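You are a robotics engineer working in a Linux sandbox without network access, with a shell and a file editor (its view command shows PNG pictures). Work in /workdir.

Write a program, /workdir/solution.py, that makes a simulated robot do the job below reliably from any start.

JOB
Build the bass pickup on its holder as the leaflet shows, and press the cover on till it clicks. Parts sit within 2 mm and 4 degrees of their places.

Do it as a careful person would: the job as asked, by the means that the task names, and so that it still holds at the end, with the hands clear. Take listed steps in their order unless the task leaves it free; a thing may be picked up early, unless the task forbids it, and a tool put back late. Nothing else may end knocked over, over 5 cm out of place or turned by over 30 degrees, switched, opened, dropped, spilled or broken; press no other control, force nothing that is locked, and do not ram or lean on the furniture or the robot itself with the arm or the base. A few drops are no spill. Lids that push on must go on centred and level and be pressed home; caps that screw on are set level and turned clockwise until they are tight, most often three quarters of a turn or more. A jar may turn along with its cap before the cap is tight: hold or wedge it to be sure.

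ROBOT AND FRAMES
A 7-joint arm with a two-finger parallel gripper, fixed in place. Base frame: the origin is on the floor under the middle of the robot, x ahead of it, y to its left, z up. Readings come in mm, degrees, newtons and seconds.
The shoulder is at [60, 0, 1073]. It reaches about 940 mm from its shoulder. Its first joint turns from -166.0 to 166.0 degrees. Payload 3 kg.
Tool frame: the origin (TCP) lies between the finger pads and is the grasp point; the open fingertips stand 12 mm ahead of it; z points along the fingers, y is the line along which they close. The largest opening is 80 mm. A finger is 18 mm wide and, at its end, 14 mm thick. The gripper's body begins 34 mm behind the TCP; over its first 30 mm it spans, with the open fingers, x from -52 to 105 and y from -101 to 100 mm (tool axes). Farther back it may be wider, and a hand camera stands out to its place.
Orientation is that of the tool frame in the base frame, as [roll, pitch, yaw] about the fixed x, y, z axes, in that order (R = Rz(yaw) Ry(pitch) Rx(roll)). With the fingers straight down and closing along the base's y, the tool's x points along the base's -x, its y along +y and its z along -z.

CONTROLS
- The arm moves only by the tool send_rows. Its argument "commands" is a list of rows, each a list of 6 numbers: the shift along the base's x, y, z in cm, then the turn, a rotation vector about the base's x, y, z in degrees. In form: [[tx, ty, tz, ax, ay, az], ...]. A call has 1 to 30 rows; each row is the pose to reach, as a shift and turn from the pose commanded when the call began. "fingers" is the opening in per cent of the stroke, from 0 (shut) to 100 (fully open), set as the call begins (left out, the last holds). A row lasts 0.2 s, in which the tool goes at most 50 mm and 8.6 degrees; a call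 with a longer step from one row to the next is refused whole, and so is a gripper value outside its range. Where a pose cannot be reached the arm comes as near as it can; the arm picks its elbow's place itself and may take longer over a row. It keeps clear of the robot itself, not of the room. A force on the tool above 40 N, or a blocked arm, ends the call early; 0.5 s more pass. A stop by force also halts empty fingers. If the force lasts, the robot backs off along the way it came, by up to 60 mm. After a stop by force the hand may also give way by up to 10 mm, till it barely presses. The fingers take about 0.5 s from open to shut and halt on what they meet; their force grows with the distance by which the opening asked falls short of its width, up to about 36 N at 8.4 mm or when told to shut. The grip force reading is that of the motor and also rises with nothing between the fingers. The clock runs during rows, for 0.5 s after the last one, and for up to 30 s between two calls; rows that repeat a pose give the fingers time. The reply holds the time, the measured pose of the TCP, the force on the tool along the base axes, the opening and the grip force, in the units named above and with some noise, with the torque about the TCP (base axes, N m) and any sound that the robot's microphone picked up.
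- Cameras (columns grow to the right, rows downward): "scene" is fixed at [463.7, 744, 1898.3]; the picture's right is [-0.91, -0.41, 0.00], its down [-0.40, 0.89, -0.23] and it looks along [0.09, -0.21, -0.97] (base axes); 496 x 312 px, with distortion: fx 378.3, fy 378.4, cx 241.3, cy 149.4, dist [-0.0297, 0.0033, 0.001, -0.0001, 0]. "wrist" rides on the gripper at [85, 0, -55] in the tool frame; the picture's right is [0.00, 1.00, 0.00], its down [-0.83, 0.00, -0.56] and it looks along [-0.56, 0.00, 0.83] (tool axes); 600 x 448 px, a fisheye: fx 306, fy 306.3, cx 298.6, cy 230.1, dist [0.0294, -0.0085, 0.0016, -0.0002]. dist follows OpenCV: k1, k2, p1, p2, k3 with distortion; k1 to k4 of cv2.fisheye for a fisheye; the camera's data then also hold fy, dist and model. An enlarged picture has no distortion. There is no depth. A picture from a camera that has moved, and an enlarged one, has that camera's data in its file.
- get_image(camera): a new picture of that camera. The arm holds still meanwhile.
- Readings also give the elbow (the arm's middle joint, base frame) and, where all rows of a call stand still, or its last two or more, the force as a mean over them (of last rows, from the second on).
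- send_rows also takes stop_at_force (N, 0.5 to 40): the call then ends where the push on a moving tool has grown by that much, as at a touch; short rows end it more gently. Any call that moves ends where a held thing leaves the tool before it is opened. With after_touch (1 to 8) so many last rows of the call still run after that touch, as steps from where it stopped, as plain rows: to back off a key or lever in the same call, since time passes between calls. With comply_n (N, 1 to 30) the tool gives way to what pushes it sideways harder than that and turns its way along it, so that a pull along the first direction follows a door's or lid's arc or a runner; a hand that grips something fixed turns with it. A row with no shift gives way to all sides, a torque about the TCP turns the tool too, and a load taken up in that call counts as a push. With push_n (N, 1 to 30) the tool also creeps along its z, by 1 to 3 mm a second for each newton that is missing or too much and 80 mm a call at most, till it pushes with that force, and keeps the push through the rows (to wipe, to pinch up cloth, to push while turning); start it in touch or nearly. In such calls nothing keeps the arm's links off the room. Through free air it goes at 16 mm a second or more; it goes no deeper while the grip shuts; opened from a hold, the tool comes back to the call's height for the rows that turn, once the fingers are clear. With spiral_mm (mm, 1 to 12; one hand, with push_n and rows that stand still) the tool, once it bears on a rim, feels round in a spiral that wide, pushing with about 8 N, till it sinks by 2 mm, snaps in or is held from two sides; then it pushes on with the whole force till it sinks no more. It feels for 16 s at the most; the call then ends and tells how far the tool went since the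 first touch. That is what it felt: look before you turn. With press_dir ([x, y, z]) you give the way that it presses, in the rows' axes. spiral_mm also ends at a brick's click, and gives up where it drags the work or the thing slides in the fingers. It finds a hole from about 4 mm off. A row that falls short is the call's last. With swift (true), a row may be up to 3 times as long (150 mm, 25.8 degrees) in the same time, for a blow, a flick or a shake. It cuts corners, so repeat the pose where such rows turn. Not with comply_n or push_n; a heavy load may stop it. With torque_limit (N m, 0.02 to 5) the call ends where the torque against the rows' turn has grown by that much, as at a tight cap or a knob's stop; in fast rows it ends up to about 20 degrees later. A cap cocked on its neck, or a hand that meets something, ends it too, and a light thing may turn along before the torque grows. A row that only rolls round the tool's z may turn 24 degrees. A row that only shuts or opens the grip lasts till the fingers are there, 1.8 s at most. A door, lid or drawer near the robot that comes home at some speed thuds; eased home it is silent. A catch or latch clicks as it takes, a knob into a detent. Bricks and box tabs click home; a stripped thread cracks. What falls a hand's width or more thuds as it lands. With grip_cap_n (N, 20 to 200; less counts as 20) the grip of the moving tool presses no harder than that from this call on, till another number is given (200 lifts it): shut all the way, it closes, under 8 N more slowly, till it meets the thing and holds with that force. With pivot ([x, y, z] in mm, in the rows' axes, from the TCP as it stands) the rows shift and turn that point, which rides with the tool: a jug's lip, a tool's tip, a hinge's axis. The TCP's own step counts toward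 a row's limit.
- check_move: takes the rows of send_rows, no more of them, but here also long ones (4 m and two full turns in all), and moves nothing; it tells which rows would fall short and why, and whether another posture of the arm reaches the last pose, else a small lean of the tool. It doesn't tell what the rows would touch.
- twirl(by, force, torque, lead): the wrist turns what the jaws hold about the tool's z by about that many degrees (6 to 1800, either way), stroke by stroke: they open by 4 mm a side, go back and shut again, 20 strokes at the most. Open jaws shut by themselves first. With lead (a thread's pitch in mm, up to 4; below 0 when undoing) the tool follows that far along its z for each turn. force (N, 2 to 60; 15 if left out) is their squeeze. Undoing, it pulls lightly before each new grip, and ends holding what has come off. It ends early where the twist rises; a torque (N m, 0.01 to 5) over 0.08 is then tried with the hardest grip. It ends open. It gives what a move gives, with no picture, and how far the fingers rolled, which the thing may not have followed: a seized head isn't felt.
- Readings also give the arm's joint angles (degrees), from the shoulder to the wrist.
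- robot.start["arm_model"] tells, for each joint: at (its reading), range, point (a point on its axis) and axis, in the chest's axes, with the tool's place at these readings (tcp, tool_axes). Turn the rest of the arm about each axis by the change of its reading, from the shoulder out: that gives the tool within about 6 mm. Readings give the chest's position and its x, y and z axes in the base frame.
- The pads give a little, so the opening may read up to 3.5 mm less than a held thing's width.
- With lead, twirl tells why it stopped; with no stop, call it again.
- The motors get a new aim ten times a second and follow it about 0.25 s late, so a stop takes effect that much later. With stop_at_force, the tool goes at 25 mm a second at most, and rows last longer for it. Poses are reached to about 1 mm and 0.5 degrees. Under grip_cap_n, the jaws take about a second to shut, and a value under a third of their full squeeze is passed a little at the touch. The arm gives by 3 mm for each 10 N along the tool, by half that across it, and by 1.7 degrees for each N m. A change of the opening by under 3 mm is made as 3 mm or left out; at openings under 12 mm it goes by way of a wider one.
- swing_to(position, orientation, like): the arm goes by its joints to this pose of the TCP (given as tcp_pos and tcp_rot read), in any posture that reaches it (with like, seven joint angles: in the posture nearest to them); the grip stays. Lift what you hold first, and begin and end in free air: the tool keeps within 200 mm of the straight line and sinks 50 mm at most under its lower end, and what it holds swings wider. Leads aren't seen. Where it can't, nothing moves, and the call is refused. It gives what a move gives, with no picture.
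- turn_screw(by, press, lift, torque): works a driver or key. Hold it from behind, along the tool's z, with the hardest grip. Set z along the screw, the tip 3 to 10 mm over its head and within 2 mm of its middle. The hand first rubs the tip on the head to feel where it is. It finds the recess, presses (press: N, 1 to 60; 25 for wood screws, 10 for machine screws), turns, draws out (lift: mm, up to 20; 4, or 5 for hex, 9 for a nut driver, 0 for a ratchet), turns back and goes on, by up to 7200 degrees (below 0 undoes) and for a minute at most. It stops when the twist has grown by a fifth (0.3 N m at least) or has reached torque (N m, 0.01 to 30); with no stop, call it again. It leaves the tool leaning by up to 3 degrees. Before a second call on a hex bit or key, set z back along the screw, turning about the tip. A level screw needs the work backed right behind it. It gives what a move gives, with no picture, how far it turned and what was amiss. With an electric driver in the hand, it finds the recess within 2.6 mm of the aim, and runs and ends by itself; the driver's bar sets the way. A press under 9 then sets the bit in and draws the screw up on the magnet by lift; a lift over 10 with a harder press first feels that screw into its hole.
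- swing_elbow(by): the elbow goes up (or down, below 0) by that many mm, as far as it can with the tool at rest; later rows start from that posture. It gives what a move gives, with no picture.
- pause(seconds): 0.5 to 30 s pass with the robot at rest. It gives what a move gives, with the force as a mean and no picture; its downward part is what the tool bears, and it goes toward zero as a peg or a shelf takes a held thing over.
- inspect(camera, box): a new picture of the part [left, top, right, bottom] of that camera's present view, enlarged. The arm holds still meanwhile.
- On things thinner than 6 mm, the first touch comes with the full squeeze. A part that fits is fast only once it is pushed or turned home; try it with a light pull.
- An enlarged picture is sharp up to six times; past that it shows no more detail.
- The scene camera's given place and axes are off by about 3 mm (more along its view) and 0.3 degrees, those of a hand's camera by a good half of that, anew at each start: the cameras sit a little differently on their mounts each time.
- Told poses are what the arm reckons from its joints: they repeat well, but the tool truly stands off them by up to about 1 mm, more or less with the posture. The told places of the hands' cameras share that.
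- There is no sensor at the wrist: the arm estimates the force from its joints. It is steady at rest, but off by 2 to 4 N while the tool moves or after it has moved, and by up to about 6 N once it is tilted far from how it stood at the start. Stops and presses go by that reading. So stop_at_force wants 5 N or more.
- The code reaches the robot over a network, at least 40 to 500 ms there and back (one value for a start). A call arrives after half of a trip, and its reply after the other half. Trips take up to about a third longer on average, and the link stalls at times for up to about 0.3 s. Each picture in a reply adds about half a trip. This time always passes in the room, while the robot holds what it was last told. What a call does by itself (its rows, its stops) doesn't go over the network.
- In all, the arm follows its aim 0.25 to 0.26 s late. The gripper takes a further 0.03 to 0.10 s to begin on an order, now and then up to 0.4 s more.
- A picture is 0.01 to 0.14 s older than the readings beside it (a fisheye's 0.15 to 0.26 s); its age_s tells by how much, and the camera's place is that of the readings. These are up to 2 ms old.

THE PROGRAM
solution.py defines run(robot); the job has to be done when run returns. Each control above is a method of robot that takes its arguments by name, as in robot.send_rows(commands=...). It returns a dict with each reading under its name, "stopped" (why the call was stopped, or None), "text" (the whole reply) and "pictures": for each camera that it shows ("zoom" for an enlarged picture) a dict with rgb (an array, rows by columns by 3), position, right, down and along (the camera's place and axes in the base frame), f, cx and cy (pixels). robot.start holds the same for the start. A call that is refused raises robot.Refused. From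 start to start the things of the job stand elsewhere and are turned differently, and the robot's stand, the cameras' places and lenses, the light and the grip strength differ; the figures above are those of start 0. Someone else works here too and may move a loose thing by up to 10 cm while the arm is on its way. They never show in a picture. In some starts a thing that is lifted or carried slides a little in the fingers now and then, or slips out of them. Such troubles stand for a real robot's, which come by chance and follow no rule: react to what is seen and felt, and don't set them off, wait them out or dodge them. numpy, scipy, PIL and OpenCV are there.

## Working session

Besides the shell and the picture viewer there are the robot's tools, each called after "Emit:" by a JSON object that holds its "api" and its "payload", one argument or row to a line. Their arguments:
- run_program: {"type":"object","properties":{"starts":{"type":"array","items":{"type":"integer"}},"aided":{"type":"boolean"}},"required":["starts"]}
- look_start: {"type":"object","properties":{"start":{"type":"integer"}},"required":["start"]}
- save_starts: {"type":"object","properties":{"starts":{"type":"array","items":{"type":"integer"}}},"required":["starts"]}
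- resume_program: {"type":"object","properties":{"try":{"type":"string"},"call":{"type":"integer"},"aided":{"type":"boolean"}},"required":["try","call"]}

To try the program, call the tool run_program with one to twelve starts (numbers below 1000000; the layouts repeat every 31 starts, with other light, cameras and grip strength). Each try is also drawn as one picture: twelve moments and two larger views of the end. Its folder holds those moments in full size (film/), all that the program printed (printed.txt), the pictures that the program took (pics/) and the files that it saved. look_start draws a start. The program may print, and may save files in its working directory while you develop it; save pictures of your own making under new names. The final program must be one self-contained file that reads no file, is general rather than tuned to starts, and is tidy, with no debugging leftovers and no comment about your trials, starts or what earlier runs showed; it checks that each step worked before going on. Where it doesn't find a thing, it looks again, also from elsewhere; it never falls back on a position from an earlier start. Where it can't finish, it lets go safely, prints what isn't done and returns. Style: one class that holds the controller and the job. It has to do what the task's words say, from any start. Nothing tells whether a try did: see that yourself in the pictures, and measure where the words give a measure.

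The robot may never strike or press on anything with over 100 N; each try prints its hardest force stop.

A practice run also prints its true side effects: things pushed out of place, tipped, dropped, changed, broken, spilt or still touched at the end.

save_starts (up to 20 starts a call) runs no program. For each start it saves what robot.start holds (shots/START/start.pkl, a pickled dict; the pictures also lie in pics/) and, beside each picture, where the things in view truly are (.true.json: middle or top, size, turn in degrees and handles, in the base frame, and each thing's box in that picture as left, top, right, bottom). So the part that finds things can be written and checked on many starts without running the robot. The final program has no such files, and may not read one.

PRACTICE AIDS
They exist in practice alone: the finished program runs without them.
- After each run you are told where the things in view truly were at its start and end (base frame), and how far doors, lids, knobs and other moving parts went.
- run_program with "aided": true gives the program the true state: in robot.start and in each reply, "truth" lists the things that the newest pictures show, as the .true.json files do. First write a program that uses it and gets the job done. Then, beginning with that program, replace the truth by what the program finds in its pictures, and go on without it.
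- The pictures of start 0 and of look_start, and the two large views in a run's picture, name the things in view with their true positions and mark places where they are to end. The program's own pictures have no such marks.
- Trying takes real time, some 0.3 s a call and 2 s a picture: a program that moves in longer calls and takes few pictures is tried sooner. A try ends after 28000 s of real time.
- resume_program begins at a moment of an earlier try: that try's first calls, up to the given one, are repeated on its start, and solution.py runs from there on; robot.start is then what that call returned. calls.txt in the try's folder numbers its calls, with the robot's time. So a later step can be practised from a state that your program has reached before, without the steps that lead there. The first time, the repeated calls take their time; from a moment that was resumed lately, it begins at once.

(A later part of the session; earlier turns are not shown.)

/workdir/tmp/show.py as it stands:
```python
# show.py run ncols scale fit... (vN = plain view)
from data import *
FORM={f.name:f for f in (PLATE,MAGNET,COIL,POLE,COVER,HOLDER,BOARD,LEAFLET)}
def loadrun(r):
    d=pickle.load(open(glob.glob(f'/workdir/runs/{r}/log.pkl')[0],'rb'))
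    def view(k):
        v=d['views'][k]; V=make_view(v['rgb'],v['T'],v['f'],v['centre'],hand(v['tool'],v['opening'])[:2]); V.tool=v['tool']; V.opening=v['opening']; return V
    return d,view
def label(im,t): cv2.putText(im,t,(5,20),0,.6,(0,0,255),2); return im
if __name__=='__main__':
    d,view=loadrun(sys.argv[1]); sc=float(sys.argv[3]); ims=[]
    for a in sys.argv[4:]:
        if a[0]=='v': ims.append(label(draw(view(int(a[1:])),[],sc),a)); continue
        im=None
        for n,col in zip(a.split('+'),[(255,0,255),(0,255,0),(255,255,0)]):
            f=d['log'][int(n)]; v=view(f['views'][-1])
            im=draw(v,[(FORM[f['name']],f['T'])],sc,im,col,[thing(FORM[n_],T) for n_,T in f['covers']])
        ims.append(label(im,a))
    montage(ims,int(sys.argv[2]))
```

Emit:
{"api": "run_program", "payload": {
  "starts": [99,104,120,105,118,93,100,106,113,121],
  "aided": true
}}

```text
start 99: the program ran to its end; ended at 1033 s after 558 calls; force stops 2, the hardest at 45 N; side effects: none; picture: runs/020_start99/film.png
truly, at the start (base frame, mm): pickup baseplate middle [280.0, 672.0, 925.0], turned -83.0 degrees; bar magnet middle [507.0, 542.0, 903.0], turned 144.0 degrees; wound coil middle [618.0, 542.0, 907.0], turned 142.0 degrees; pole piece middle [374.0, 706.0, 909.0], turned -65.0 degrees; pole piece middle [412.0, 687.0, 905.0], turned 1.0 degrees; pole piece middle [261.0, 520.0, 909.0], turned -137.0 degrees; pole piece middle [361.0, 555.0, 909.0], turned -153.0 degrees; pickup cover middle [600.0, 690.0, 912.0], turned 138.0 degrees; leaflet middle [405.0, 358.0, 1033.0], turned 180.0 degrees
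truly, at the end (base frame, mm): pickup baseplate middle [415.0, 612.0, 930.0], turned -180.0 degrees; bar magnet middle [415.0, 612.0, 927.0], turned 180.0 degrees; wound coil middle [415.0, 613.0, 937.0], turned -180.0 degrees; pole piece middle [444.0, 613.0, 940.0], turned -79.0 degrees; pole piece middle [412.0, 687.0, 905.0], turned 1.0 degrees; pole piece middle [406.0, 613.0, 940.0], turned -62.0 degrees; pole piece middle [387.0, 613.0, 940.0], turned -123.0 degrees; pickup cover middle [600.0, 690.0, 912.0], turned 138.0 degrees; pickup parts board middle [266.0, 635.0, 908.0], turned -173.0 degrees; leaflet middle [405.0, 358.0, 1033.0], turned 180.0 degrees; blue bar clamp pad middle [505.0, 759.0, 747.0], slid to -0.0 (shut 0.0, open 25.0); blue bar clamp handle middle [409.0, 759.0, 747.0], turned to -0.0 degrees (shut 0.0, open 360.0); blue bar clamp jaw middle [465.0, 759.0, 734.0], slid to 0.0 (shut 0.0, open 420.0); fret spacing card middle [799.0, 601.0, 902.0], turned 118.0 degrees; blue bar clamp middle [590.0, 759.0, 734.0], turned 180.0 degrees; outer handscrew handle middle [795.0, 423.0, 926.0], turned to -0.0 degrees (shut 0.0, open 360.0)
truly, parts that move: blue bar clamp handle turns from 0 (shut) to 360 (open) degrees: -0 at the start, -0 to -0 on the way, -0 at the end; blue bar clamp jaw slides from 0 (shut) to 420 (open) mm: 0 at the start, 0 to 0 on the way, 0 at the end; blue bar clamp pad slides from 0 (shut) to 25 (open) mm: -0 at the start, -0 to -0 on the way, -0 at the end; grey bar clamp handle turns from 0 (shut) to 360 (open) degrees: 0 at the start, 0 to 0 on the way, 0 at the end; grey bar clamp jaw slides from 0 (shut) to 420 (open) mm: 0 at the start, 0 to 0 on the way, 0 at the end; grey bar clamp pad slides from 0 (shut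) to 25 (open) mm: 0 at the start, 0 to 0 on the way, 0 at the end; outer handscrew handle turns from 0 (shut) to 360 (open) degrees: -0 at the start, -0 to -0 on the way, -0 at the end; handscrew jaw turns from -12 (shut) to 38 (open) degrees: -0 at the start, -0 to -0 on the way, -0 at the end
109 not seated magnet
116 drag magnet [-20.3 -77.4   0. ] p 0
203 put_down pole piece
238 put_down magnet
286 drag coil [-112.7  -41.1    0. ] p 20
335 drag coil [-117.4   24.6    0. ] p 0
544 Trying again: the pole piece is not where it was.
582 Trying again: the pole piece cannot be reached.
626 Trying again: the pole piece is not where it was.
647 Trying again: the pole piece is not where it was.
687 Trying again: the pole piece cannot be reached.
704 Trying again: the pole piece cannot be reached.
748 Trying again: the fingers missed the pole piece.
783 Trying again: the pole piece cannot be reached.
813 Trying again: the pole piece is not where it was.
854 Trying again: the fingers missed the pole piece.
872 Trying again: the pole piece is not where it was.
924 Trying again: the pole piece is not where it was.
960 Trying again: the pole piece cannot be reached.
1032 Trying again: the arm was stopped: the force on the tool passed its limit at 45 N (the readings are from after
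1032 Giving up: the arm was stopped: the force on the tool passed its limit at 45 N (the readings are from after th
1033 built 6 real 1422s cpu 357s views 147

start 104: the program ran to its end; ended at 1914 s after 1286 calls; force stops 0; side effects: none; picture: runs/020_start104/film.png
truly, at the start (base frame, mm): pickup baseplate middle [326.0, 449.0, 925.0], turned 136.0 degrees; bar magnet middle [434.0, 588.0, 903.0], turned -68.0 degrees; wound coil middle [680.0, 437.0, 907.0], turned -26.0 degrees; pole piece middle [442.0, 390.0, 909.0], turned 17.0 degrees; pole piece middle [593.0, 450.0, 909.0], turned 142.0 degrees; pole piece middle [614.0, 377.0, 909.0], turned 112.0 degrees; pole piece middle [558.0, 568.0, 909.0], turned 124.0 degrees; pickup cover middle [759.0, 543.0, 912.0], turned 119.0 degrees; pickup parts board middle [350.0, 499.0, 908.0], turned 178.0 degrees; leaflet middle [505.0, 258.0, 1033.0], turned 180.0 degrees
truly, at the end (base frame, mm): pickup baseplate middle [516.0, 512.0, 930.0], turned 180.0 degrees; bar magnet middle [516.0, 512.0, 927.0], turned 0.0 degrees; wound coil middle [526.0, 568.0, 917.0], turned -2.0 degrees; pole piece middle [483.0, 570.0, 910.0], turned -70.0 degrees; pole piece middle [535.0, 568.0, 910.0], turned -178.0 degrees; pole piece middle [554.0, 567.0, 910.0], turned -174.0 degrees; pole piece middle [516.0, 569.0, 915.0], turned -85.0 degrees; pickup cover middle [525.0, 516.0, 936.0], turned -180.0 degrees; leaflet middle [505.0, 258.0, 1033.0], turned 180.0 degrees; pickup parts board middle [350.0, 499.0, 908.0], turned 178.0 degrees
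truly, parts that move: blue bar clamp handle turns from 0 (shut) to 360 (open) degrees: -0 at the start, -0 to -0 on the way, -0 at the end; blue bar clamp jaw slides from 0 (shut) to 420 (open) mm: 0 at the start, 0 to 0 on the way, 0 at the end; blue bar clamp pad slides from 0 (shut) to 25 (open) mm: -0 at the start, -0 to -0 on the way, -0 at the end; grey bar clamp handle turns from 0 (shut) to 360 (open) degrees: 0 at the start, 0 to 0 on the way, 0 at the end; grey bar clamp pad slides from 0 (shut) to 25 (open) mm: 0 at the start, 0 to 0 on the way, 0 at the end; grey bar clamp jaw slides from 0 (shut) to 420 (open) mm: 0 at the start, 0 to 0 on the way, 0 at the end; outer handscrew handle turns from 0 (shut) to 360 (open) degrees: -0 at the start, -0 to -0 on the way, -0 at the end; handscrew jaw turns from -12 (shut) to 38 (open) degrees: -0 at the start, -0 to -0 on the way, -0 at the end
323 drag cover [-104.5  -59.     0. ] p 47
377 drag cover [-38.2 -70.3   0. ] p 35
533 put_down cover
649 put_down cover
787 put_down cover
913 put_down cover
1025 put_down cover
1134 put_down cover
1262 put_down cover
1383 put_down cover
1486 put_down cover
1615 put_down cover
1729 Trying again: the cover did not click.
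1733 Trying again: the cover cannot be reached.
1756 Trying again: the cover was not found.
1770 Trying again: the cover was not found.
1790 Trying again: the cover is not where it was.
1805 Trying again: the cover was not found.
1820 Trying again: the cover was not found.
1830 Trying again: the cover was not found.
1844 Trying again: the cover was not found.
1859 Trying again: the cover was not found.
1873 Trying again: the cover was not found.
1888 Trying again: the cover was not found.
1897 Trying again: the cover was not found.
1912 Trying again: the cover was not found.
1912 Giving up: the cover was not found. Not done: seat the cover, press the cover home.
1914 built 7 real 2759s cpu 298s views 210

start 120: the program ran to its end; ended at 776 s after 442 calls; force stops 0; side effects: none; picture: runs/020_start120/film.png
truly, at the start (base frame, mm): pickup baseplate middle [584.0, 430.0, 908.0], turned 179.0 degrees; bar magnet middle [313.0, 420.0, 906.0], turned -57.0 degrees; wound coil middle [729.0, 490.0, 907.0], turned 102.0 degrees; pole piece middle [399.0, 379.0, 909.0], turned -126.0 degrees; pole piece middle [381.0, 554.0, 918.0], turned 92.0 degrees; pole piece middle [403.0, 597.0, 905.0], turned 117.0 degrees; pickup cover middle [768.0, 596.0, 912.0], turned 145.0 degrees; pickup parts board middle [356.0, 531.0, 908.0], turned -172.0 degrees
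truly, at the end (base frame, mm): pickup baseplate middle [515.0, 513.0, 930.0], turned -180.0 degrees; wound coil middle [515.0, 513.0, 937.0], turned 180.0 degrees; pole piece middle [486.0, 513.0, 940.0], turned 170.0 degrees; pole piece middle [505.0, 513.0, 940.0], turned 76.0 degrees; pole piece middle [543.0, 513.0, 940.0], turned -83.0 degrees; pole piece middle [524.0, 513.0, 940.0], turned 143.0 degrees; pickup cover middle [515.0, 513.0, 936.0], turned -180.0 degrees; pickup parts board middle [356.0, 531.0, 908.0], turned -172.0 degrees; leaflet middle [505.0, 258.0, 1033.0], turned 180.0 degrees; blue bar clamp handle middle [508.0, 659.0, 747.0], turned to -0.0 degrees (shut 0.0, open 360.0); blue bar clamp pad middle [604.0, 659.0, 747.0], slid to -0.0 (shut 0.0, open 25.0); blue bar clamp jaw middle [565.0, 660.0, 734.0], slid to 0.0 (shut 0.0, open 420.0); fret spacing card middle [898.0, 501.0, 902.0], turned 118.0 degrees; blue bar clamp middle [690.0, 660.0, 734.0], turned -180.0 degrees; grey bar clamp handle middle [488.0, 669.0, 608.0], turned to 0.0 degrees (shut 0.0, open 360.0); outer handscrew handle middle [895.0, 323.0, 926.0], turned to -0.0 degrees (shut 0.0, open 360.0)
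truly, parts that move: blue bar clamp pad slides from 0 (shut) to 25 (open) mm: -0 at the start, -0 to -0 on the way, -0 at the end; blue bar clamp jaw slides from 0 (shut) to 420 (open) mm: 0 at the start, 0 to 0 on the way, 0 at the end; blue bar clamp handle turns from 0 (shut) to 360 (open) degrees: -0 at the start, -0 to -0 on the way, -0 at the end; outer handscrew handle turns from 0 (shut) to 360 (open) degrees: -0 at the start, -0 to -0 on the way, -0 at the end; handscrew jaw turns from -12 (shut) to 38 (open) degrees: -0 at the start, -0 to -0 on the way, -0 at the end; grey bar clamp handle turns from 0 (shut) to 360 (open) degrees: 0 at the start, 0 to 0 on the way, 0 at the end; grey bar clamp jaw slides from 0 (shut) to 420 (open) mm: 0 at the start, 0 to 0 on the way, 0 at the end; inner handscrew handle turns from 0 (shut) to 360 (open) degrees: -0 at the start, -0 to -0 on the way, -0 at the end
62 put_down baseplate
137 put_down magnet
196 drag coil [-85.9 -83.8   0. ] p 35
264 Trying again: the part slipped out of the fingers.
395 put_down pole piece
436 put_down pole piece
555 Trying again: the pole piece is not where it was.
618 drag cover [-79.9   4.2   0. ] p 60
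671 drag cover [ -64.  -101.5    0. ] p 47
774 The pickup is built, and its cover has clicked home.
776 built 8 real 1089s cpu 203s views 88

start 105: the program ran to its end; ended at 493 s after 290 calls; force stops 0; side effects: none; picture: runs/020_start105/film.png
truly, at the start (base frame, mm): pickup baseplate middle [309.0, 614.0, 925.0], turned -89.0 degrees; bar magnet middle [549.0, 572.0, 911.0], turned 78.0 degrees; wound coil middle [578.0, 577.0, 907.0], turned -70.0 degrees; pole piece middle [643.0, 479.0, 909.0], turned 84.0 degrees; pole piece middle [510.0, 642.0, 909.0], turned -126.0 degrees; pole piece middle [415.0, 448.0, 909.0], turned 93.0 degrees; pole piece middle [343.0, 437.0, 909.0], turned -8.0 degrees; pickup cover middle [679.0, 557.0, 912.0], turned 128.0 degrees; leaflet middle [455.0, 308.0, 1033.0], turned 180.0 degrees
truly, at the end (base frame, mm): pickup baseplate middle [465.0, 562.0, 930.0], turned -180.0 degrees; wound coil middle [465.0, 561.0, 937.0], turned 0.0 degrees; pole piece middle [475.0, 561.0, 940.0], turned 100.0 degrees; pole piece middle [493.0, 561.0, 940.0], turned -159.0 degrees; pole piece middle [436.0, 562.0, 940.0], turned 142.0 degrees; pole piece middle [456.0, 561.0, 940.0], turned 50.0 degrees; pickup cover middle [465.0, 562.0, 936.0], turned -179.0 degrees; pickup parts board middle [291.0, 579.0, 908.0], turned -179.0 degrees; leaflet middle [455.0, 308.0, 1033.0], turned 180.0 degrees; blue bar clamp handle middle [458.0, 709.0, 747.0], turned to -0.0 degrees (shut 0.0, open 360.0); blue bar clamp pad middle [554.0, 709.0, 747.0], slid to -0.0 (shut 0.0, open 25.0); blue bar clamp jaw middle [515.0, 710.0, 734.0], slid to 0.0 (shut 0.0, open 420.0); fret spacing card middle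 [848.0, 551.0, 902.0], turned 118.0 degrees; blue bar clamp middle [640.0, 710.0, 734.0], turned -180.0 degrees; grey bar clamp handle middle [438.0, 719.0, 608.0], turned to 0.0 degrees (shut 0.0, open 360.0); grey bar clamp pad middle [534.0, 719.0, 608.0], slid to 0.0 (shut 0.0, open 25.0)
truly, parts that move: blue bar clamp handle turns from 0 (shut) to 360 (open) degrees: -0 at the start, -0 to -0 on the way, -0 at the end; blue bar clamp jaw slides from 0 (shut) to 420 (open) mm: 0 at the start, 0 to 0 on the way, 0 at the end; blue bar clamp pad slides from 0 (shut) to 25 (open) mm: -0 at the start, -0 to -0 on the way, -0 at the end; grey bar clamp handle turns from 0 (shut) to 360 (open) degrees: 0 at the start, 0 to 0 on the way, 0 at the end; grey bar clamp jaw slides from 0 (shut) to 420 (open) mm: 0 at the start, 0 to 0 on the way, 0 at the end; grey bar clamp pad slides from 0 (shut) to 25 (open) mm: 0 at the start, 0 to 0 on the way, 0 at the end; outer handscrew handle turns from 0 (shut) to 360 (open) degrees: -0 at the start, -0 to -0 on the way, -0 at the end; handscrew jaw turns from -12 (shut) to 38 (open) degrees: -0 at the start, -0 to -0 on the way, -0 at the end
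77 Trying again: the magnet is not where it was.
96 drag magnet [  10.8 -119.5    0. ] p 20
389 drag cover [-95.1 -73.2   0. ] p 35
490 The pickup is built, and its cover has clicked home.
493 built 8 real 731s cpu 122s views 62

start 118: the simulator could not run this start; take another

start 93: the program ran to its end; ended at 417 s after 277 calls; force stops 0; side effects: none; picture: runs/020_start93/film.png
truly, at the start (base frame, mm): pickup baseplate middle [411.0, 430.0, 925.0], turned -70.0 degrees; bar magnet middle [650.0, 438.0, 903.0], turned -113.0 degrees; wound coil middle [713.0, 399.0, 907.0], turned -5.0 degrees; pole piece middle [546.0, 416.0, 909.0], turned 153.0 degrees; pole piece middle [566.0, 560.0, 915.0], turned -12.0 degrees; pole piece middle [479.0, 411.0, 909.0], turned 117.0 degrees; pole piece middle [470.0, 560.0, 909.0], turned -60.0 degrees; pickup cover middle [720.0, 517.0, 912.0], turned 18.0 degrees; pickup parts board middle [415.0, 512.0, 908.0], turned 180.0 degrees; leaflet middle [555.0, 258.0, 1033.0], turned 180.0 degrees
truly, at the end (base frame, mm): pickup baseplate middle [565.0, 512.0, 930.0], turned 0.0 degrees; wound coil middle [566.0, 512.0, 937.0], turned 0.0 degrees; pole piece middle [556.0, 512.0, 940.0], turned -176.0 degrees; pole piece middle [575.0, 512.0, 940.0], turned 47.0 degrees; pole piece middle [537.0, 512.0, 940.0], turned 145.0 degrees; pole piece middle [594.0, 512.0, 940.0], turned -31.0 degrees; pickup cover middle [565.0, 512.0, 936.0], turned 0.0 degrees; pickup parts board middle [415.0, 512.0, 908.0], turned 180.0 degrees; leaflet middle [555.0, 258.0, 1033.0], turned 180.0 degrees; blue bar clamp handle middle [558.0, 659.0, 747.0], turned to -0.0 degrees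 (shut 0.0, open 360.0); blue bar clamp pad middle [654.0, 659.0, 747.0], slid to -0.0 (shut 0.0, open 25.0); blue bar clamp jaw middle [615.0, 660.0, 734.0], slid to 0.0 (shut 0.0, open 420.0); fret spacing card middle [948.0, 501.0, 902.0], turned 118.0 degrees; blue bar clamp middle [740.0, 660.0, 734.0], turned -180.0 degrees; grey bar clamp handle middle [538.0, 669.0, 608.0], turned to 0.0 degrees (shut 0.0, open 360.0); grey bar clamp pad middle [634.0, 669.0, 608.0], slid to 0.0 (shut 0.0, open 25.0)
truly, parts that move: blue bar clamp handle turns from 0 (shut) to 360 (open) degrees: -0 at the start, -0 to -0 on the way, -0 at the end; blue bar clamp jaw slides from 0 (shut) to 420 (open) mm: 0 at the start, 0 to 0 on the way, 0 at the end; blue bar clamp pad slides from 0 (shut) to 25 (open) mm: -0 at the start, -0 to -0 on the way, -0 at the end; grey bar clamp handle turns from 0 (shut) to 360 (open) degrees: 0 at the start, 0 to 0 on the way, 0 at the end; grey bar clamp jaw slides from 0 (shut) to 420 (open) mm: 0 at the start, 0 to 0 on the way, 0 at the end; grey bar clamp pad slides from 0 (shut) to 25 (open) mm: 0 at the start, 0 to 0 on the way, 0 at the end; outer handscrew handle turns from 0 (shut) to 360 (open) degrees: -0 at the start, -0 to -0 on the way, -0 at the end
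107 drag coil [-63.9  48.2   0. ] p 20
414 The pickup is built, and its cover has clicked home.
417 built 8 real 667s cpu 105s views 54

start 100: the program ran to its end; ended at 522 s after 274 calls; force stops 0; side effects: none; picture: runs/020_start100/film.png
truly, at the start (base frame, mm): pickup baseplate middle [649.0, 469.0, 922.0], turned 80.0 degrees; bar magnet middle [407.0, 533.0, 903.0], turned -123.0 degrees; wound coil middle [626.0, 453.0, 907.0], turned -132.0 degrees; pole piece middle [291.0, 438.0, 918.0], turned -19.0 degrees; pole piece middle [548.0, 563.0, 909.0], turned 162.0 degrees; pole piece middle [419.0, 351.0, 909.0], turned -175.0 degrees; pole piece middle [395.0, 331.0, 909.0], turned 3.0 degrees; pickup cover middle [500.0, 360.0, 912.0], turned 167.0 degrees; leaflet middle [455.0, 208.0, 1033.0], turned 180.0 degrees
truly, at the end (base frame, mm): pickup baseplate middle [465.0, 462.0, 930.0], turned -180.0 degrees; wound coil middle [465.0, 463.0, 937.0], turned -180.0 degrees; pole piece middle [437.0, 462.0, 940.0], turned -34.0 degrees; pole piece middle [494.0, 463.0, 940.0], turned -124.0 degrees; pole piece middle [456.0, 462.0, 940.0], turned 135.0 degrees; pole piece middle [475.0, 463.0, 940.0], turned -57.0 degrees; pickup cover middle [465.0, 462.0, 936.0], turned 180.0 degrees; pickup parts board middle [307.0, 453.0, 908.0], turned 174.0 degrees; leaflet middle [455.0, 208.0, 1033.0], turned 180.0 degrees; blue bar clamp handle middle [458.0, 609.0, 747.0], turned to -0.0 degrees (shut 0.0, open 360.0); blue bar clamp pad middle [554.0, 609.0, 747.0], slid to -0.0 (shut 0.0, open 25.0); blue bar clamp jaw middle [515.0, 610.0, 734.0], slid to 0.0 (shut 0.0, open 420.0); fret spacing card middle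 [848.0, 451.0, 902.0], turned 118.0 degrees; blue bar clamp middle [640.0, 610.0, 734.0], turned -180.0 degrees; grey bar clamp handle middle [438.0, 619.0, 608.0], turned to 0.0 degrees (shut 0.0, open 360.0); grey bar clamp pad middle [534.0, 619.0, 608.0], slid to 0.0 (shut 0.0, open 25.0)
truly, parts that move: outer handscrew handle turns from 0 (shut) to 360 (open) degrees: -0 at the start, -0 to -0 on the way, -0 at the end; blue bar clamp pad slides from 0 (shut) to 25 (open) mm: -0 at the start, -0 to -0 on the way, -0 at the end; handscrew jaw turns from -12 (shut) to 38 (open) degrees: -0 at the start, -0 to -0 on the way, -0 at the end; blue bar clamp jaw slides from 0 (shut) to 420 (open) mm: 0 at the start, 0 to 0 on the way, 0 at the end; blue bar clamp handle turns from 0 (shut) to 360 (open) degrees: -0 at the start, -0 to -0 on the way, -0 at the end; grey bar clamp handle turns from 0 (shut) to 360 (open) degrees: 0 at the start, 0 to 0 on the way, 0 at the end; grey bar clamp jaw slides from 0 (shut) to 420 (open) mm: 0 at the start, 0 to 0 on the way, 0 at the end; grey bar clamp pad slides from 0 (shut) to 25 (open) mm: 0 at the start, 0 to 0 on the way, 0 at the end
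416 drag cover [-78.1  17.3   0. ] p 0
519 The pickup is built, and its cover has clicked home.
522 built 8 real 734s cpu 99s views 53

start 106: the program ran to its end; ended at 620 s after 331 calls; force stops 0; side effects: none; picture: runs/020_start106/film.png
truly, at the start (base frame, mm): 
truly, at the end (base frame, mm): pickup baseplate middle [416.0, 612.0, 930.0], turned 180.0 degrees; wound coil middle [415.0, 612.0, 937.0], turned 0.0 degrees; pole piece middle [406.0, 612.0, 940.0], turned 16.0 degrees; pole piece middle [387.0, 612.0, 940.0], turned 79.0 degrees; pole piece middle [425.0, 612.0, 940.0], turned 177.0 degrees; pole piece middle [444.0, 612.0, 940.0], turned -76.0 degrees; pickup cover middle [416.0, 612.0, 936.0], turned 180.0 degrees; pickup parts board middle [258.0, 619.0, 908.0], turned -174.0 degrees; leaflet middle [414.0, 372.0, 1033.0], turned 179.0 degrees; blue bar clamp handle middle [409.0, 759.0, 747.0], turned to -0.0 degrees (shut 0.0, open 360.0); blue bar clamp pad middle [505.0, 759.0, 747.0], slid to -0.0 (shut 0.0, open 25.0); blue bar clamp jaw middle [465.0, 759.0, 734.0], slid to 0.0 (shut 0.0, open 420.0); fret spacing card middle [799.0, 601.0, 902.0], turned 118.0 degrees; blue bar clamp middle [590.0, 759.0, 734.0], turned 180.0 degrees; grey bar clamp handle middle [389.0, 769.0, 608.0], turned to 0.0 degrees (shut 0.0, open 360.0); grey bar clamp pad middle [485.0, 769.0, 608.0], slid to 0.0 (shut 0.0, open 25.0)
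truly, parts that move: blue bar clamp handle turns from 0 (shut) to 360 (open) degrees: -0 at the start, -0 to -0 on the way, -0 at the end; blue bar clamp jaw slides from 0 (shut) to 420 (open) mm: 0 at the start, 0 to 0 on the way, 0 at the end; blue bar clamp pad slides from 0 (shut) to 25 (open) mm: -0 at the start, -0 to -0 on the way, -0 at the end; grey bar clamp handle turns from 0 (shut) to 360 (open) degrees: 0 at the start, 0 to 0 on the way, 0 at the end; grey bar clamp jaw slides from 0 (shut) to 420 (open) mm: 0 at the start, 0 to 0 on the way, 0 at the end; grey bar clamp pad slides from 0 (shut) to 25 (open) mm: 0 at the start, 0 to 0 on the way, 0 at the end; outer handscrew handle turns from 0 (shut) to 360 (open) degrees: -0 at the start, -0 to -0 on the way, -0 at the end; handscrew jaw turns from -12 (shut) to 38 (open) degrees: -0 at the start, -0 to -0 on the way, -0 at the end
357 drag cover [ -17.  -118.8    0. ] p 47
408 drag cover [-52.7 -60.2   0. ] p 47
460 drag cover [-76.9 -92.1   0. ] p 47
512 drag cover [-73.6 -94.8   0. ] p 35
617 The pickup is built, and its cover has clicked home.
620 built 8 real 892s cpu 164s views 68

start 113: the program ran to its end; ended at 780 s after 385 calls; force stops 0; side effects: none; picture: runs/020_start113/film.png
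truly, at the start (base frame, mm): pickup baseplate middle [569.0, 404.0, 915.0], turned 20.0 degrees; bar magnet middle [334.0, 426.0, 920.0], turned -142.0 degrees; wound coil middle [631.0, 421.0, 907.0], turned -106.0 degrees; pole piece middle [692.0, 498.0, 909.0], turned 132.0 degrees; pole piece middle [462.0, 460.0, 909.0], turned -150.0 degrees; pole piece middle [424.0, 409.0, 909.0], turned -114.0 degrees; pole piece middle [424.0, 443.0, 905.0], turned -92.0 degrees; pickup cover middle [699.0, 567.0, 912.0], turned 19.0 degrees; pickup parts board middle [365.0, 512.0, 908.0], turned 180.0 degrees; leaflet middle [505.0, 258.0, 1033.0], turned 180.0 degrees
truly, at the end (base frame, mm): pickup cover middle [699.0, 567.0, 912.0], turned 19.0 degrees; blue bar clamp pad middle [604.0, 659.0, 747.0], slid to -0.0 (shut 0.0, open 25.0); fret spacing card middle [898.0, 501.0, 902.0], turned 118.0 degrees; blue bar clamp jaw middle [565.0, 660.0, 734.0], slid to 0.0 (shut 0.0, open 420.0); blue bar clamp middle [690.0, 660.0, 734.0], turned -180.0 degrees; blue bar clamp handle middle [508.0, 659.0, 747.0], turned to -0.0 degrees (shut 0.0, open 360.0); pickup parts board middle [365.0, 512.0, 908.0], turned -180.0 degrees; outer handscrew handle middle [895.0, 323.0, 926.0], turned to -0.0 degrees (shut 0.0, open 360.0); blue pencil middle [1007.0, 454.0, 906.0], turned 108.0 degrees; blue masking tape roll middle [972.0, 349.0, 971.0], turned -180.0 degrees; mahogany offcut middle [1088.0, 590.0, 933.0], turned 135.0 degrees; leaflet middle [505.0, 258.0, 1033.0], turned 180.0 degrees; grey bar clamp jaw middle [545.0, 670.0, 594.0], slid to 0.0 (shut 0.0, open 420.0); grey bar clamp middle [670.0, 670.0, 595.0], turned -180.0 degrees; wooden handscrew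 clamp middle [1014.0, 367.0, 925.0], turned 117.0 degrees; handscrew jaw middle [976.0, 331.0, 925.0], turned to -0.0 degrees (shut -12.0, open 38.0)
truly, parts that move: outer handscrew handle turns from 0 (shut) to 360 (open) degrees: -0 at the start, -0 to -0 on the way, -0 at the end; blue bar clamp pad slides from 0 (shut) to 25 (open) mm: -0 at the start, -0 to -0 on the way, -0 at the end; blue bar clamp handle turns from 0 (shut) to 360 (open) degrees: -0 at the start, -0 to -0 on the way, -0 at the end; blue bar clamp jaw slides from 0 (shut) to 420 (open) mm: 0 at the start, 0 to 0 on the way, 0 at the end; grey bar clamp handle turns from 0 (shut) to 360 (open) degrees: 0 at the start, 0 to 0 on the way, 0 at the end; grey bar clamp jaw slides from 0 (shut) to 420 (open) mm: 0 at the start, 0 to 0 on the way, 0 at the end; handscrew jaw turns from -12 (shut) to 38 (open) degrees: -0 at the start, -0 to -0 on the way, -0 at the end; grey bar clamp pad slides from 0 (shut) to 25 (open) mm: 0 at the start, 0 to 0 on the way, 0 at the end
360 Trying again: the pole piece is not where it was.
390 Trying again: the pole piece cannot be reached.
419 Trying again: the pole piece is not where it was.
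451 Trying again: the pole piece cannot be reached.
476 Trying again: the pole piece cannot be reached.
528 Trying again: the pole piece is not where it was.
558 Trying again: the pole piece cannot be reached.
586 Trying again: the pole piece is not where it was.
618 Trying again: the pole piece cannot be reached.
643 Trying again: the pole piece cannot be reached.
677 Trying again: the pole piece cannot be reached.
709 Trying again: the pole piece cannot be reached.
747 Trying again: the pole piece is not where it was.
777 Trying again: the pole piece cannot be reached.
777 Giving up: the pole piece cannot be reached. Not done: seat the pole piece, seat the cover, press the cover ho
780 built 6 real 1014s cpu 197s views 107

start 121: the program ran to its end; ended at 611 s after 352 calls; force stops 1, the hardest at 40 N; side effects: none; picture: runs/020_start121/film.png
truly, at the start (base frame, mm): pickup baseplate middle [440.0, 680.0, 910.0], turned -169.0 degrees; bar magnet middle [375.0, 528.0, 906.0], turned 87.0 degrees; wound coil middle [625.0, 548.0, 907.0], turned -22.0 degrees; pole piece middle [384.0, 584.0, 909.0], turned 143.0 degrees; pole piece middle [313.0, 501.0, 909.0], turned 38.0 degrees; pole piece middle [556.0, 529.0, 909.0], turned -74.0 degrees; pole piece middle [487.0, 473.0, 909.0], turned -20.0 degrees; pickup cover middle [605.0, 704.0, 912.0], turned 38.0 degrees; leaflet middle [455.0, 358.0, 1033.0], turned 180.0 degrees
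truly, at the end (base frame, mm): pickup baseplate middle [465.0, 611.0, 930.0], turned 180.0 degrees; bar magnet middle [466.0, 611.0, 927.0], turned 0.0 degrees; wound coil middle [466.0, 611.0, 937.0], turned 0.0 degrees; pole piece middle [437.0, 611.0, 940.0], turned 142.0 degrees; pole piece middle [456.0, 611.0, 940.0], turned 131.0 degrees; pole piece middle [475.0, 611.0, 940.0], turned -60.0 degrees; pole piece middle [494.0, 611.0, 940.0], turned 42.0 degrees; pickup cover middle [465.0, 611.0, 936.0], turned 0.0 degrees; pickup parts board middle [315.0, 612.0, 908.0], turned 180.0 degrees; leaflet middle [464.0, 365.0, 1033.0], turned 175.0 degrees; blue bar clamp handle middle [459.0, 759.0, 747.0], turned to -0.0 degrees (shut 0.0, open 360.0); blue bar clamp pad middle [555.0, 759.0, 747.0], slid to -0.0 (shut 0.0, open 25.0); blue bar clamp jaw middle [515.0, 759.0, 734.0], slid to 0.0 (shut 0.0, open 420.0); fret spacing card middle [849.0, 601.0, 902.0], turned 118.0 degrees; blue bar clamp middle [640.0, 759.0, 734.0], turned 180.0 degrees; grey bar clamp handle middle [439.0, 769.0, 608.0], turned to 0.0 degrees (shut 0.0, open 360.0)
truly, parts that move: outer handscrew handle turns from 0 (shut) to 360 (open) degrees: -0 at the start, -0 to -0 on the way, -0 at the end; blue bar clamp handle turns from 0 (shut) to 360 (open) degrees: -0 at the start, -0 to -0 on the way, -0 at the end; blue bar clamp pad slides from 0 (shut) to 25 (open) mm: -0 at the start, -0 to -0 on the way, -0 at the end; blue bar clamp jaw slides from 0 (shut) to 420 (open) mm: 0 at the start, 0 to 0 on the way, 0 at the end; grey bar clamp handle turns from 0 (shut) to 360 (open) degrees: 0 at the start, 0 to 0 on the way, 0 at the end; grey bar clamp pad slides from 0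 (shut) to 25 (open) mm: 0 at the start, 0 to 0 on the way, 0 at the end; grey bar clamp jaw slides from 0 (shut) to 420 (open) mm: 0 at the start, 0 to 0 on the way, 0 at the end; handscrew jaw turns from -12 (shut) to 38 (open) degrees: -0 at the start, -0 to -0 on the way, -0 at the end
99 put_down magnet
104 Trying again: the arm was stopped: the arm was blocked (forearm on something outside); the commanded pose is n
105 put_down magnet
277 Trying again: something keeps the fingers from the pole piece.
407 Trying again: something keeps the fingers from the pole piece.
445 Trying again: something keeps the fingers from the pole piece.
483 Trying again: something keeps the fingers from the pole piece.
608 The pickup is built, and its cover has clicked home.
611 built 8 real 873s cpu 121s views 74
```

```bash
cd /workdir/runs && sed -n '/^8[0-9] /,/^12[0-9] /p' 020_start121/log.txt | cut -c1-190 | head -30; echo; grep -B7 'keeps the fingers' 020_start121/log.txt | cut -c1-170 | head -36
```

```text
82   swing [372.2 558.1 955.3 h177.2 t170.0] [ 99  27 -40 109  11  46  59] off [ 1. -2.] room [50. 50.]
83  fit#7 rest magn v[12] 0.90 [372.7 528.5 906.0 h86.4 t89.1] d [-0.1  1.5 -0.3  0.4  0.9 -0.7] E [-0.7 -0.4  0. ]
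83 plan st4 magnet ('[370.8 528.7 915.0 h176.5 t169.1]', 'w', 64, 'p', -11, 3.4, 69)
91   feel left -0.0 F [-0.7  0.6  0.8]
92  fit#8 rest magn v[12, 13] 0.54 [372.2 528.6 906.4 h87.2 t89.0] d [ 0.5 -0.   0.4 -0.7  0.2  0.8] E [-0.2 -0.4  0.5]
94   feel left -0.4 F [-0.4  0.3  1.1]
99 TOOK magnet w 63.0
99 !! put_down magnet
99   stop [427.8 628.7 984. ] F [-1.2 -0.3 -0.8] w 63.0  blocked (forearm on something outside)
104 !! Trying again: the arm was stopped: the arm was blocked (forearm on something outside); the commanded pose is now the measured one.
105    sent [ 0.  0. 11.] err [-0.6  0.5  0.9] q [ 73  56 -23  43   7  97 -40] room 5 F [-1.7 -0.1 -0.5]
105 -- advance 1
105 !! put_down magnet
108   swing [454.3 670.6 962.8 h-48.5 t150.1] [ 83  56 -31  58  -4  71 -68] off [-0.  1.] room [28. 26.]
110   swing [445.6 711.8 955.2 h0.2 t134.0] [ 94  56 -40  72 -16  45 -97] off [-2.  3.] room [50. 50.]
110   swing [445.6 711.8 955.2 h0.2 t134.0] [ 94  56 -40  72 -16  45 -97] off [-2.  3.] room [50. 50.]
111  fit#9 held magn v[14] 0.91 [451.9 712.2 947.1 h-89.9 t147.8] d [ 0.3  0.  -2.9 -0.  -1.8 -0. ] E [ 0.3  0.2 -1.4]
115   feel left 0.1 F [-4.   1.   0.3]
119 -- advance 1
119 plan st5 magnet ('[450.4 711.3 914.1 h-89.8 t170.0]', 'w', 12.5, 'p', -10, 2.3, 22.5)
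122   swing [499.0 639.4 988.7 h-62.0 t157.1] [ 93  63 -61  62  30  71 -74] off [-1.  4.] room [50. 50.]

263  fit#31 rest pole v[30] 0.76 [487.4 472.9 900.4 h0.3 t0.1] d [ 0.6 -1.   0.4 -0.  -0.   0.3] E [0.3 0.3 0.9]
263 plan st12 pole piece ('[486.6 474.3 925.9 h-59.8 t152.0]', 'w', 9.5, 'p', 28, 0.8, 19.5)
270   stop [487.4 474.1 938.8] F [-3.3  1.9  1.7] w 19.2 row 7: the force on the tool changed by as much as was asked
272   feel left 10.9 F [-3.3  1.9  1.7]
273  fit#32 rest pole v[30, 31] 0.71 [487.1 472.9 899.5 h-59.6 t0.5] d [-0.2 -0.2 -0.9 -0.1 -0.5  0.2] E [0.  0.1 0. ]
273   stop [485.6 475.1 935.8] F [-3.3  1.9  1.3] w 19.2 row 5: the force on the tool changed by as much as was asked
277   feel left 10.8 F [-3.3  1.9  1.3]
277 !! Trying again: something keeps the fingers from the pole piece.
--
392  fit#47 rest pole v[46] 0.75 [487.4 472.9 900.2 h0.2 t0.0] d [ 0.4 -1.3  0.1 -0.  -0.   0.2] E [0.3 0.3 0.7]
392 plan st19 pole piece ('[486.6 474.3 925.7 h-59.8 t152.0]', 'w', 9.5, 'p', 28, 0.5, 19.5)
400   stop [486.4 475.1 933.5] F [-3.4  2.8  0.4] w 19.8 row 8: the force on the tool changed by as much as was asked
402   feel left 5.8 F [-3.4  2.8  0.4]
404  fit#48 rest pole v[46, 47] 0.57 [487.3 473.0 900.2 h-59.3 t0.1] d [-0.1 -0.1  0.  -0.  -0.   0.5] E [0.2 0.2 0.7]
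404   stop [486.1 474.5 933.1] F [-3.   1.9  0.5] w 19.5 row 4: the force on the tool changed by as much as was asked
407   feel left 7.4 F [-3.   1.9  0.5]
407 !! Trying again: something keeps the fingers from the pole piece.
--
431   swing [511.2 489.3 965.5 h-59.8 t152.0] [ 54  33   0  87 -27  74 -56] off [-2.  3.] room [50. 50.]
432  fit#49 rest pole v[52] 0.77 [487.3 472.8 900.3 h0.2 t0.0] d [ 0.7 -0.9  0.3 -0.  -0.   0.2] E [0.3 0.2 0.8]
432 plan st22 pole piece ('[486.5 474.2 925.8 h-59.8 t152.0]', 'w', 9.5, 'p', 28, 0.5, 19.5)
441   feel left 2.8 F [-1.9  1.8  5.6]
442  fit#50 rest pole v[52, 53] 0.69 [487.4 472.7 900.7 h-59.1 t0.1] d [ 0.1  0.1  0.5 -0.   0.   0.7] E [0.4 0.2 1.3]
445    sent [ 0.1 -0.1 -1.5] err [-0.5  1.5  3.6] q [ 52  31   3  95 -29  69 -52] room 50 F [-3.   3.2  6.6]
445   feel left 3.6 F [-3.   3.2  6.6]
445 !! Trying again: something keeps the fingers from the pole piece.
--
460 plan st24 pole piece ('[487.7 475.7 925.5 h-59.8 t152.0]', 'w', 9.5, 'p', 28, 1.1, 19.5)
469   swing [511.9 489.8 965.5 h-59.8 t152.0] [ 54  33   0  86 -27  74 -56] off [-2.  2.] room [50. 50.]
470  fit#51 rest pole v[58] 0.77 [487.4 472.9 900.7 h0.3 t0.1] d [ 0.7 -1.6  0.7 -0.  -0.   0.3] E [0.3 0.3 1.2]
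470 plan st25 pole piece ('[486.6 474.3 926.2 h-59.8 t152.0]', 'w', 9.5, 'p', 28, 0.5, 19.5)
480   feel left 1.5 F [-1.1  2.1  2.5]
481  fit#52 rest pole v[58, 59] 0.76 [487.5 472.8 901.1 h-59.5 t0.1] d [ 0.1  0.1  0.4 -0.   0.   0.3] E [0.4 0.4 1.6]
483   feel left 2.6 F [-1.2  2.   4.8]
483 !! Trying again: something keeps the fingers from the pole piece.
```

```bash
cd /workdir/runs && sed -n '/drag cover/,/put_down cover/p' 020_start104/log.txt | cut -c1-180 | head -50
```

```text
323 !! drag cover [-104.5  -59.     0. ] p 47
347   swing [597.3 278.2 1169.6 h-9.4 t149.8] [  89    6  -55  104  -26   68 -124] off [-5.  6.] room [50. 50.]
350   swing [748.5 501.8 959.8 h-15.3 t132.9] [  75   89  -87   53   50   56 -129] off [-0.  4.] room [18. 20.]
354    sent [  0.   0. -25.] err [0.2 1.3 4.5] q [  74   86  -79   54   41   52 -125] room 10 F [ 0.2  1.5 11.5]
354   feel left 4.5 F [ 0.2  1.5 11.5]
359    sent [-104.5  -59.     0. ] err [0.3 0.7 4.6] q [ 101   80  -78   96   47   38 -135] room 19 F [ 2.1  0.9 11.4]
359   feel left 4.6 F [ 2.1  0.9 11.4]
367   swing [560.7 454.6 1272.5 h105.1 t160.0] [ 73  28 -55  64  43  94 102] off [-1.  2.] room [50. 50.]
372 survey v43 cove[669.0 496.8 900.0 h119.6 t0.1]0.60
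372 -- advance 7
372 plan st18 cover None
376   swing [679.2 438.0 1034.3 h100.0 t160.0] [ 45  38 -20  72  34  67  97] off [-1.  1.] room [50. 50.]
377  fit#50 rest cove v[47] 0.62 [669.0 495.6 899.1 h119.5 t0.0] d [-1.1  0.2 -0.9  0.1 -0.  -0.1] E [ 0.6 -0.1 -1.2]
377 plan st19 cover None
377 !! drag cover [-38.2 -70.3   0. ] p 35
397   swing [644.7 507.8 954.0 h87.4 t144.9] [ 37  40   0  84  43  44 100] off [-0.  0.] room [50. 50.]
400   feel left 0.3 F [2.7 0.  1.9]
400   stop [638.2 493.2 934.7] F [ 2.7 -0.1  0.6] w 80.1 row 6: the force on the tool changed by as much as was asked
401   feel left 0.7 F [ 2.7 -0.1  0.6]
405   swing [560.7 454.6 1272.5 h105.1 t160.0] [ 73  28 -55  64  43  94 102] off [-2.  3.] room [50. 50.]
410 survey v48 cove[656.5 485.8 900.0 h114.8 t0.1]0.57
410 -- advance 7
410 plan st21 cover ('[656.7 485.2 922.4 h114.8 t170.0]', 'w', 30.8, 'p', 10, 1.6, 40.8)
414   swing [631.3 473.5 962.3 h114.8 t170.0] [ 80  69 -78  72  76  88  75] off [-1.  4.] room [50. 50.]
415  fit#51 rest cove v[52] 0.53 [656.7 483.7 899.0 h114.6 t0.1] d [-2.   0.7 -1.  -0.  -0.  -0.3] E [-0.1  0.4 -1.3]
415 plan st22 cover ('[656.9 483.1 921.3 h114.6 t170.0]', 'w', 30.8, 'p', 10, 1.3, 40.8)
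418    sent [25.6  9.6 -1. ] err [-0.2 -0.2 -0. ] q [ 71  68 -71  62  72  87  79] room 24 F [ 0.  -1.1  0.7]
419    sent [  0.   0. -16.] err [-0.1 -0.4  0.4] q [ 72  69 -70  63  72  85  78] room 23 F [ 1.6 -1.2  1.3]
421    sent [  0.   0. -22.] err [ 0.1 -0.4  0.5] q [ 72  70 -69  64  72  83  78] room 20 F [2.7 0.2 1.3]
421   feel left 0.5 F [2.7 0.2 1.3]
422  fit#52 rest cove v[52, 53] 0.43 [656.2 484.3 899.6 h114.6 t0.1] d [0.7 0.2 0.6 0.1 0.1 0.1] E [ 0.6  0.6 -0.7]
426    sent [-0.5  0.6 -1.4] err [-0.2 -0.4  0.7] q [ 72  70 -69  64  72  83  78] room 20 F [2.1 0.5 0.9]
426   feel left 0.7 F [2.1 0.5 0.9]
426    sent [0. 0. 0.] err [-0.2 -0.4  0.6] q [ 72  70 -69  64  72  83  78] room 20 F [2.  0.5 0.8]
428    sent [0. 0. 8.] err [0.2 0.4 0.6] q [ 72  70 -69  63  72  84  78] room 20 F [ 1.7 -0.7 -0.3]
429    sent [ 0.  0. 47.] err [0.1 0.1 0.4] q [ 71  67 -72  61  71  88  80] room 24 F [ 0.9 -0.2  1. ]
429 TOOK cover w 29.7
431   swing [599.3 500.4 999.9 h143.8 t169.8] [ 72  54 -56  66  51  86  57] off [-1.  4.] room [50. 50.]
432   swing [514.9 539.8 987.1 h180.0 t170.0] [ 75  44 -40  74  34  80  33] off [-1.  2.] room [50. 50.]
433  fit#53 held cove v[54] 0.37 [514.2 539.7 964.1 h180.0 t0.2] d [-0.1  0.1  0.1 -0.   0.   0. ] E [ 0.8 -0.7 -0.2]
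433  fit#54 _fit coil v[54] 0.20 [513.6 512.4 930.1 h0.0 t0.1] d [ 0.7 -0.7 -0.2  0.   0.   0. ] E [ 0.4  2.5 -4.1]
438  fit#55 held cove v[55] 0.43 [514.2 511.8 949.3 h179.9 t0.2] d [ 0.1 -0.   0.   0.  -0.  -0. ] E [ 0.9  0.1 -1. ]
438  fit#56 _fit coil v[54, 55] 0.18 [513.6 512.4 930.1 h0.0 t0.1] d [ 0.7 -0.7 -0.2  0.   0.   0. ] E [ 0.4  2.6 -4.1]
450   lined [-0.26, -0.73, -1.02, -0.24, 0.41, -0.02] calls 7
450   stop [515.  513.6 963.6] F [1.  1.6 3.8] w 29.7 row 8: the force on the tool changed by as much as was asked
452   feel left 18.9 F [1.  1.6 3.8]
456  fit#57 held cove v[56] 0.45 [515.6 509.4 947.8 h179.6 t0.4] d [-0.7 -0.  -0.1 -0.  -0.2  0. ] E [ 0.4 -0.5 -0.5]
456  fit#58 _fit coil v[54, 56] 0.17 [513.6 512.5 930.1 h0.0 t0.1] d [ 0.7 -0.7 -0.2  0.   0.   0. ] E [ 1.4  3.5 -4.1]
466    sent [0.1 0.1 0.1] err [-0.1 -3.  -0.7] q [ 74  39 -37  83  30  74  31] room 50 F [ 1.2 -0.5  1.7]
468   lined [0.46, 0.35, 0.02, -0.02, -0.25, -0.23] calls 7
```

```bash
cd /workdir/tmp && python - <<'E'
from show import *
d,view=loadrun('020_start104')
for k in range(39,56):
    v=d['views'][k]; print(k,round(v['time']),[(t['centre'],t['tilt']) for t in v['truth'] or [] if t['name']=='wound coil'])
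E
ls ../runs/020_start104/film; grep -n -A3 -E 'swing_to' ../runs/020_start121/calls.txt | sed -n 1,12p | cut -c1-250
```

```text
39 296 [([515.0, 512.0, 937.0], 0)]
40 300 [([515.0, 512.0, 937.0], 0)]
41 319 [([515.0, 511.0, 937.0], 0)]
42 323 [([515.0, 511.0, 937.0], 0)]
43 368 [([514.0, 515.0, 941.0], 6)]
44 370 [([514.0, 515.0, 941.0], 6)]
45 371 [([514.0, 515.0, 941.0], 6)]
46 372 [([514.0, 515.0, 941.0], 6)]
47 377 [([514.0, 515.0, 941.0], 6)]
48 406 [([514.0, 515.0, 941.0], 6)]
49 408 [([514.0, 515.0, 941.0], 6)]
50 409 [([514.0, 515.0, 941.0], 6)]
51 410 [([514.0, 515.0, 941.0], 6)]
52 415 [([514.0, 515.0, 941.0], 6)]
53 422 [([514.0, 515.0, 941.0], 6)]
54 433 [([514.0, 515.0, 941.0], 6)]
55 438 [([514.0, 515.0, 941.0], 11)]
00_0s.png
01_65s.png
02_113s.png
03_184s.png
04_290s.png
05_465s.png
06_708s.png
07_872s.png
08_1074s.png
09_1322s.png
10_1625s.png
11_1914s.png
3:3 7.7 s swing_to
4-4 9.0 s pause
5-5 9.3 s inspect
6-6 10.8 s pause
--
10:10 19.9 s swing_to
11-11 21.2 s pause
12-12 21.5 s inspect
13-13 23.0 s pause
--
19:19 35.2 s swing_to
20:20 37.1 s swing_to
```

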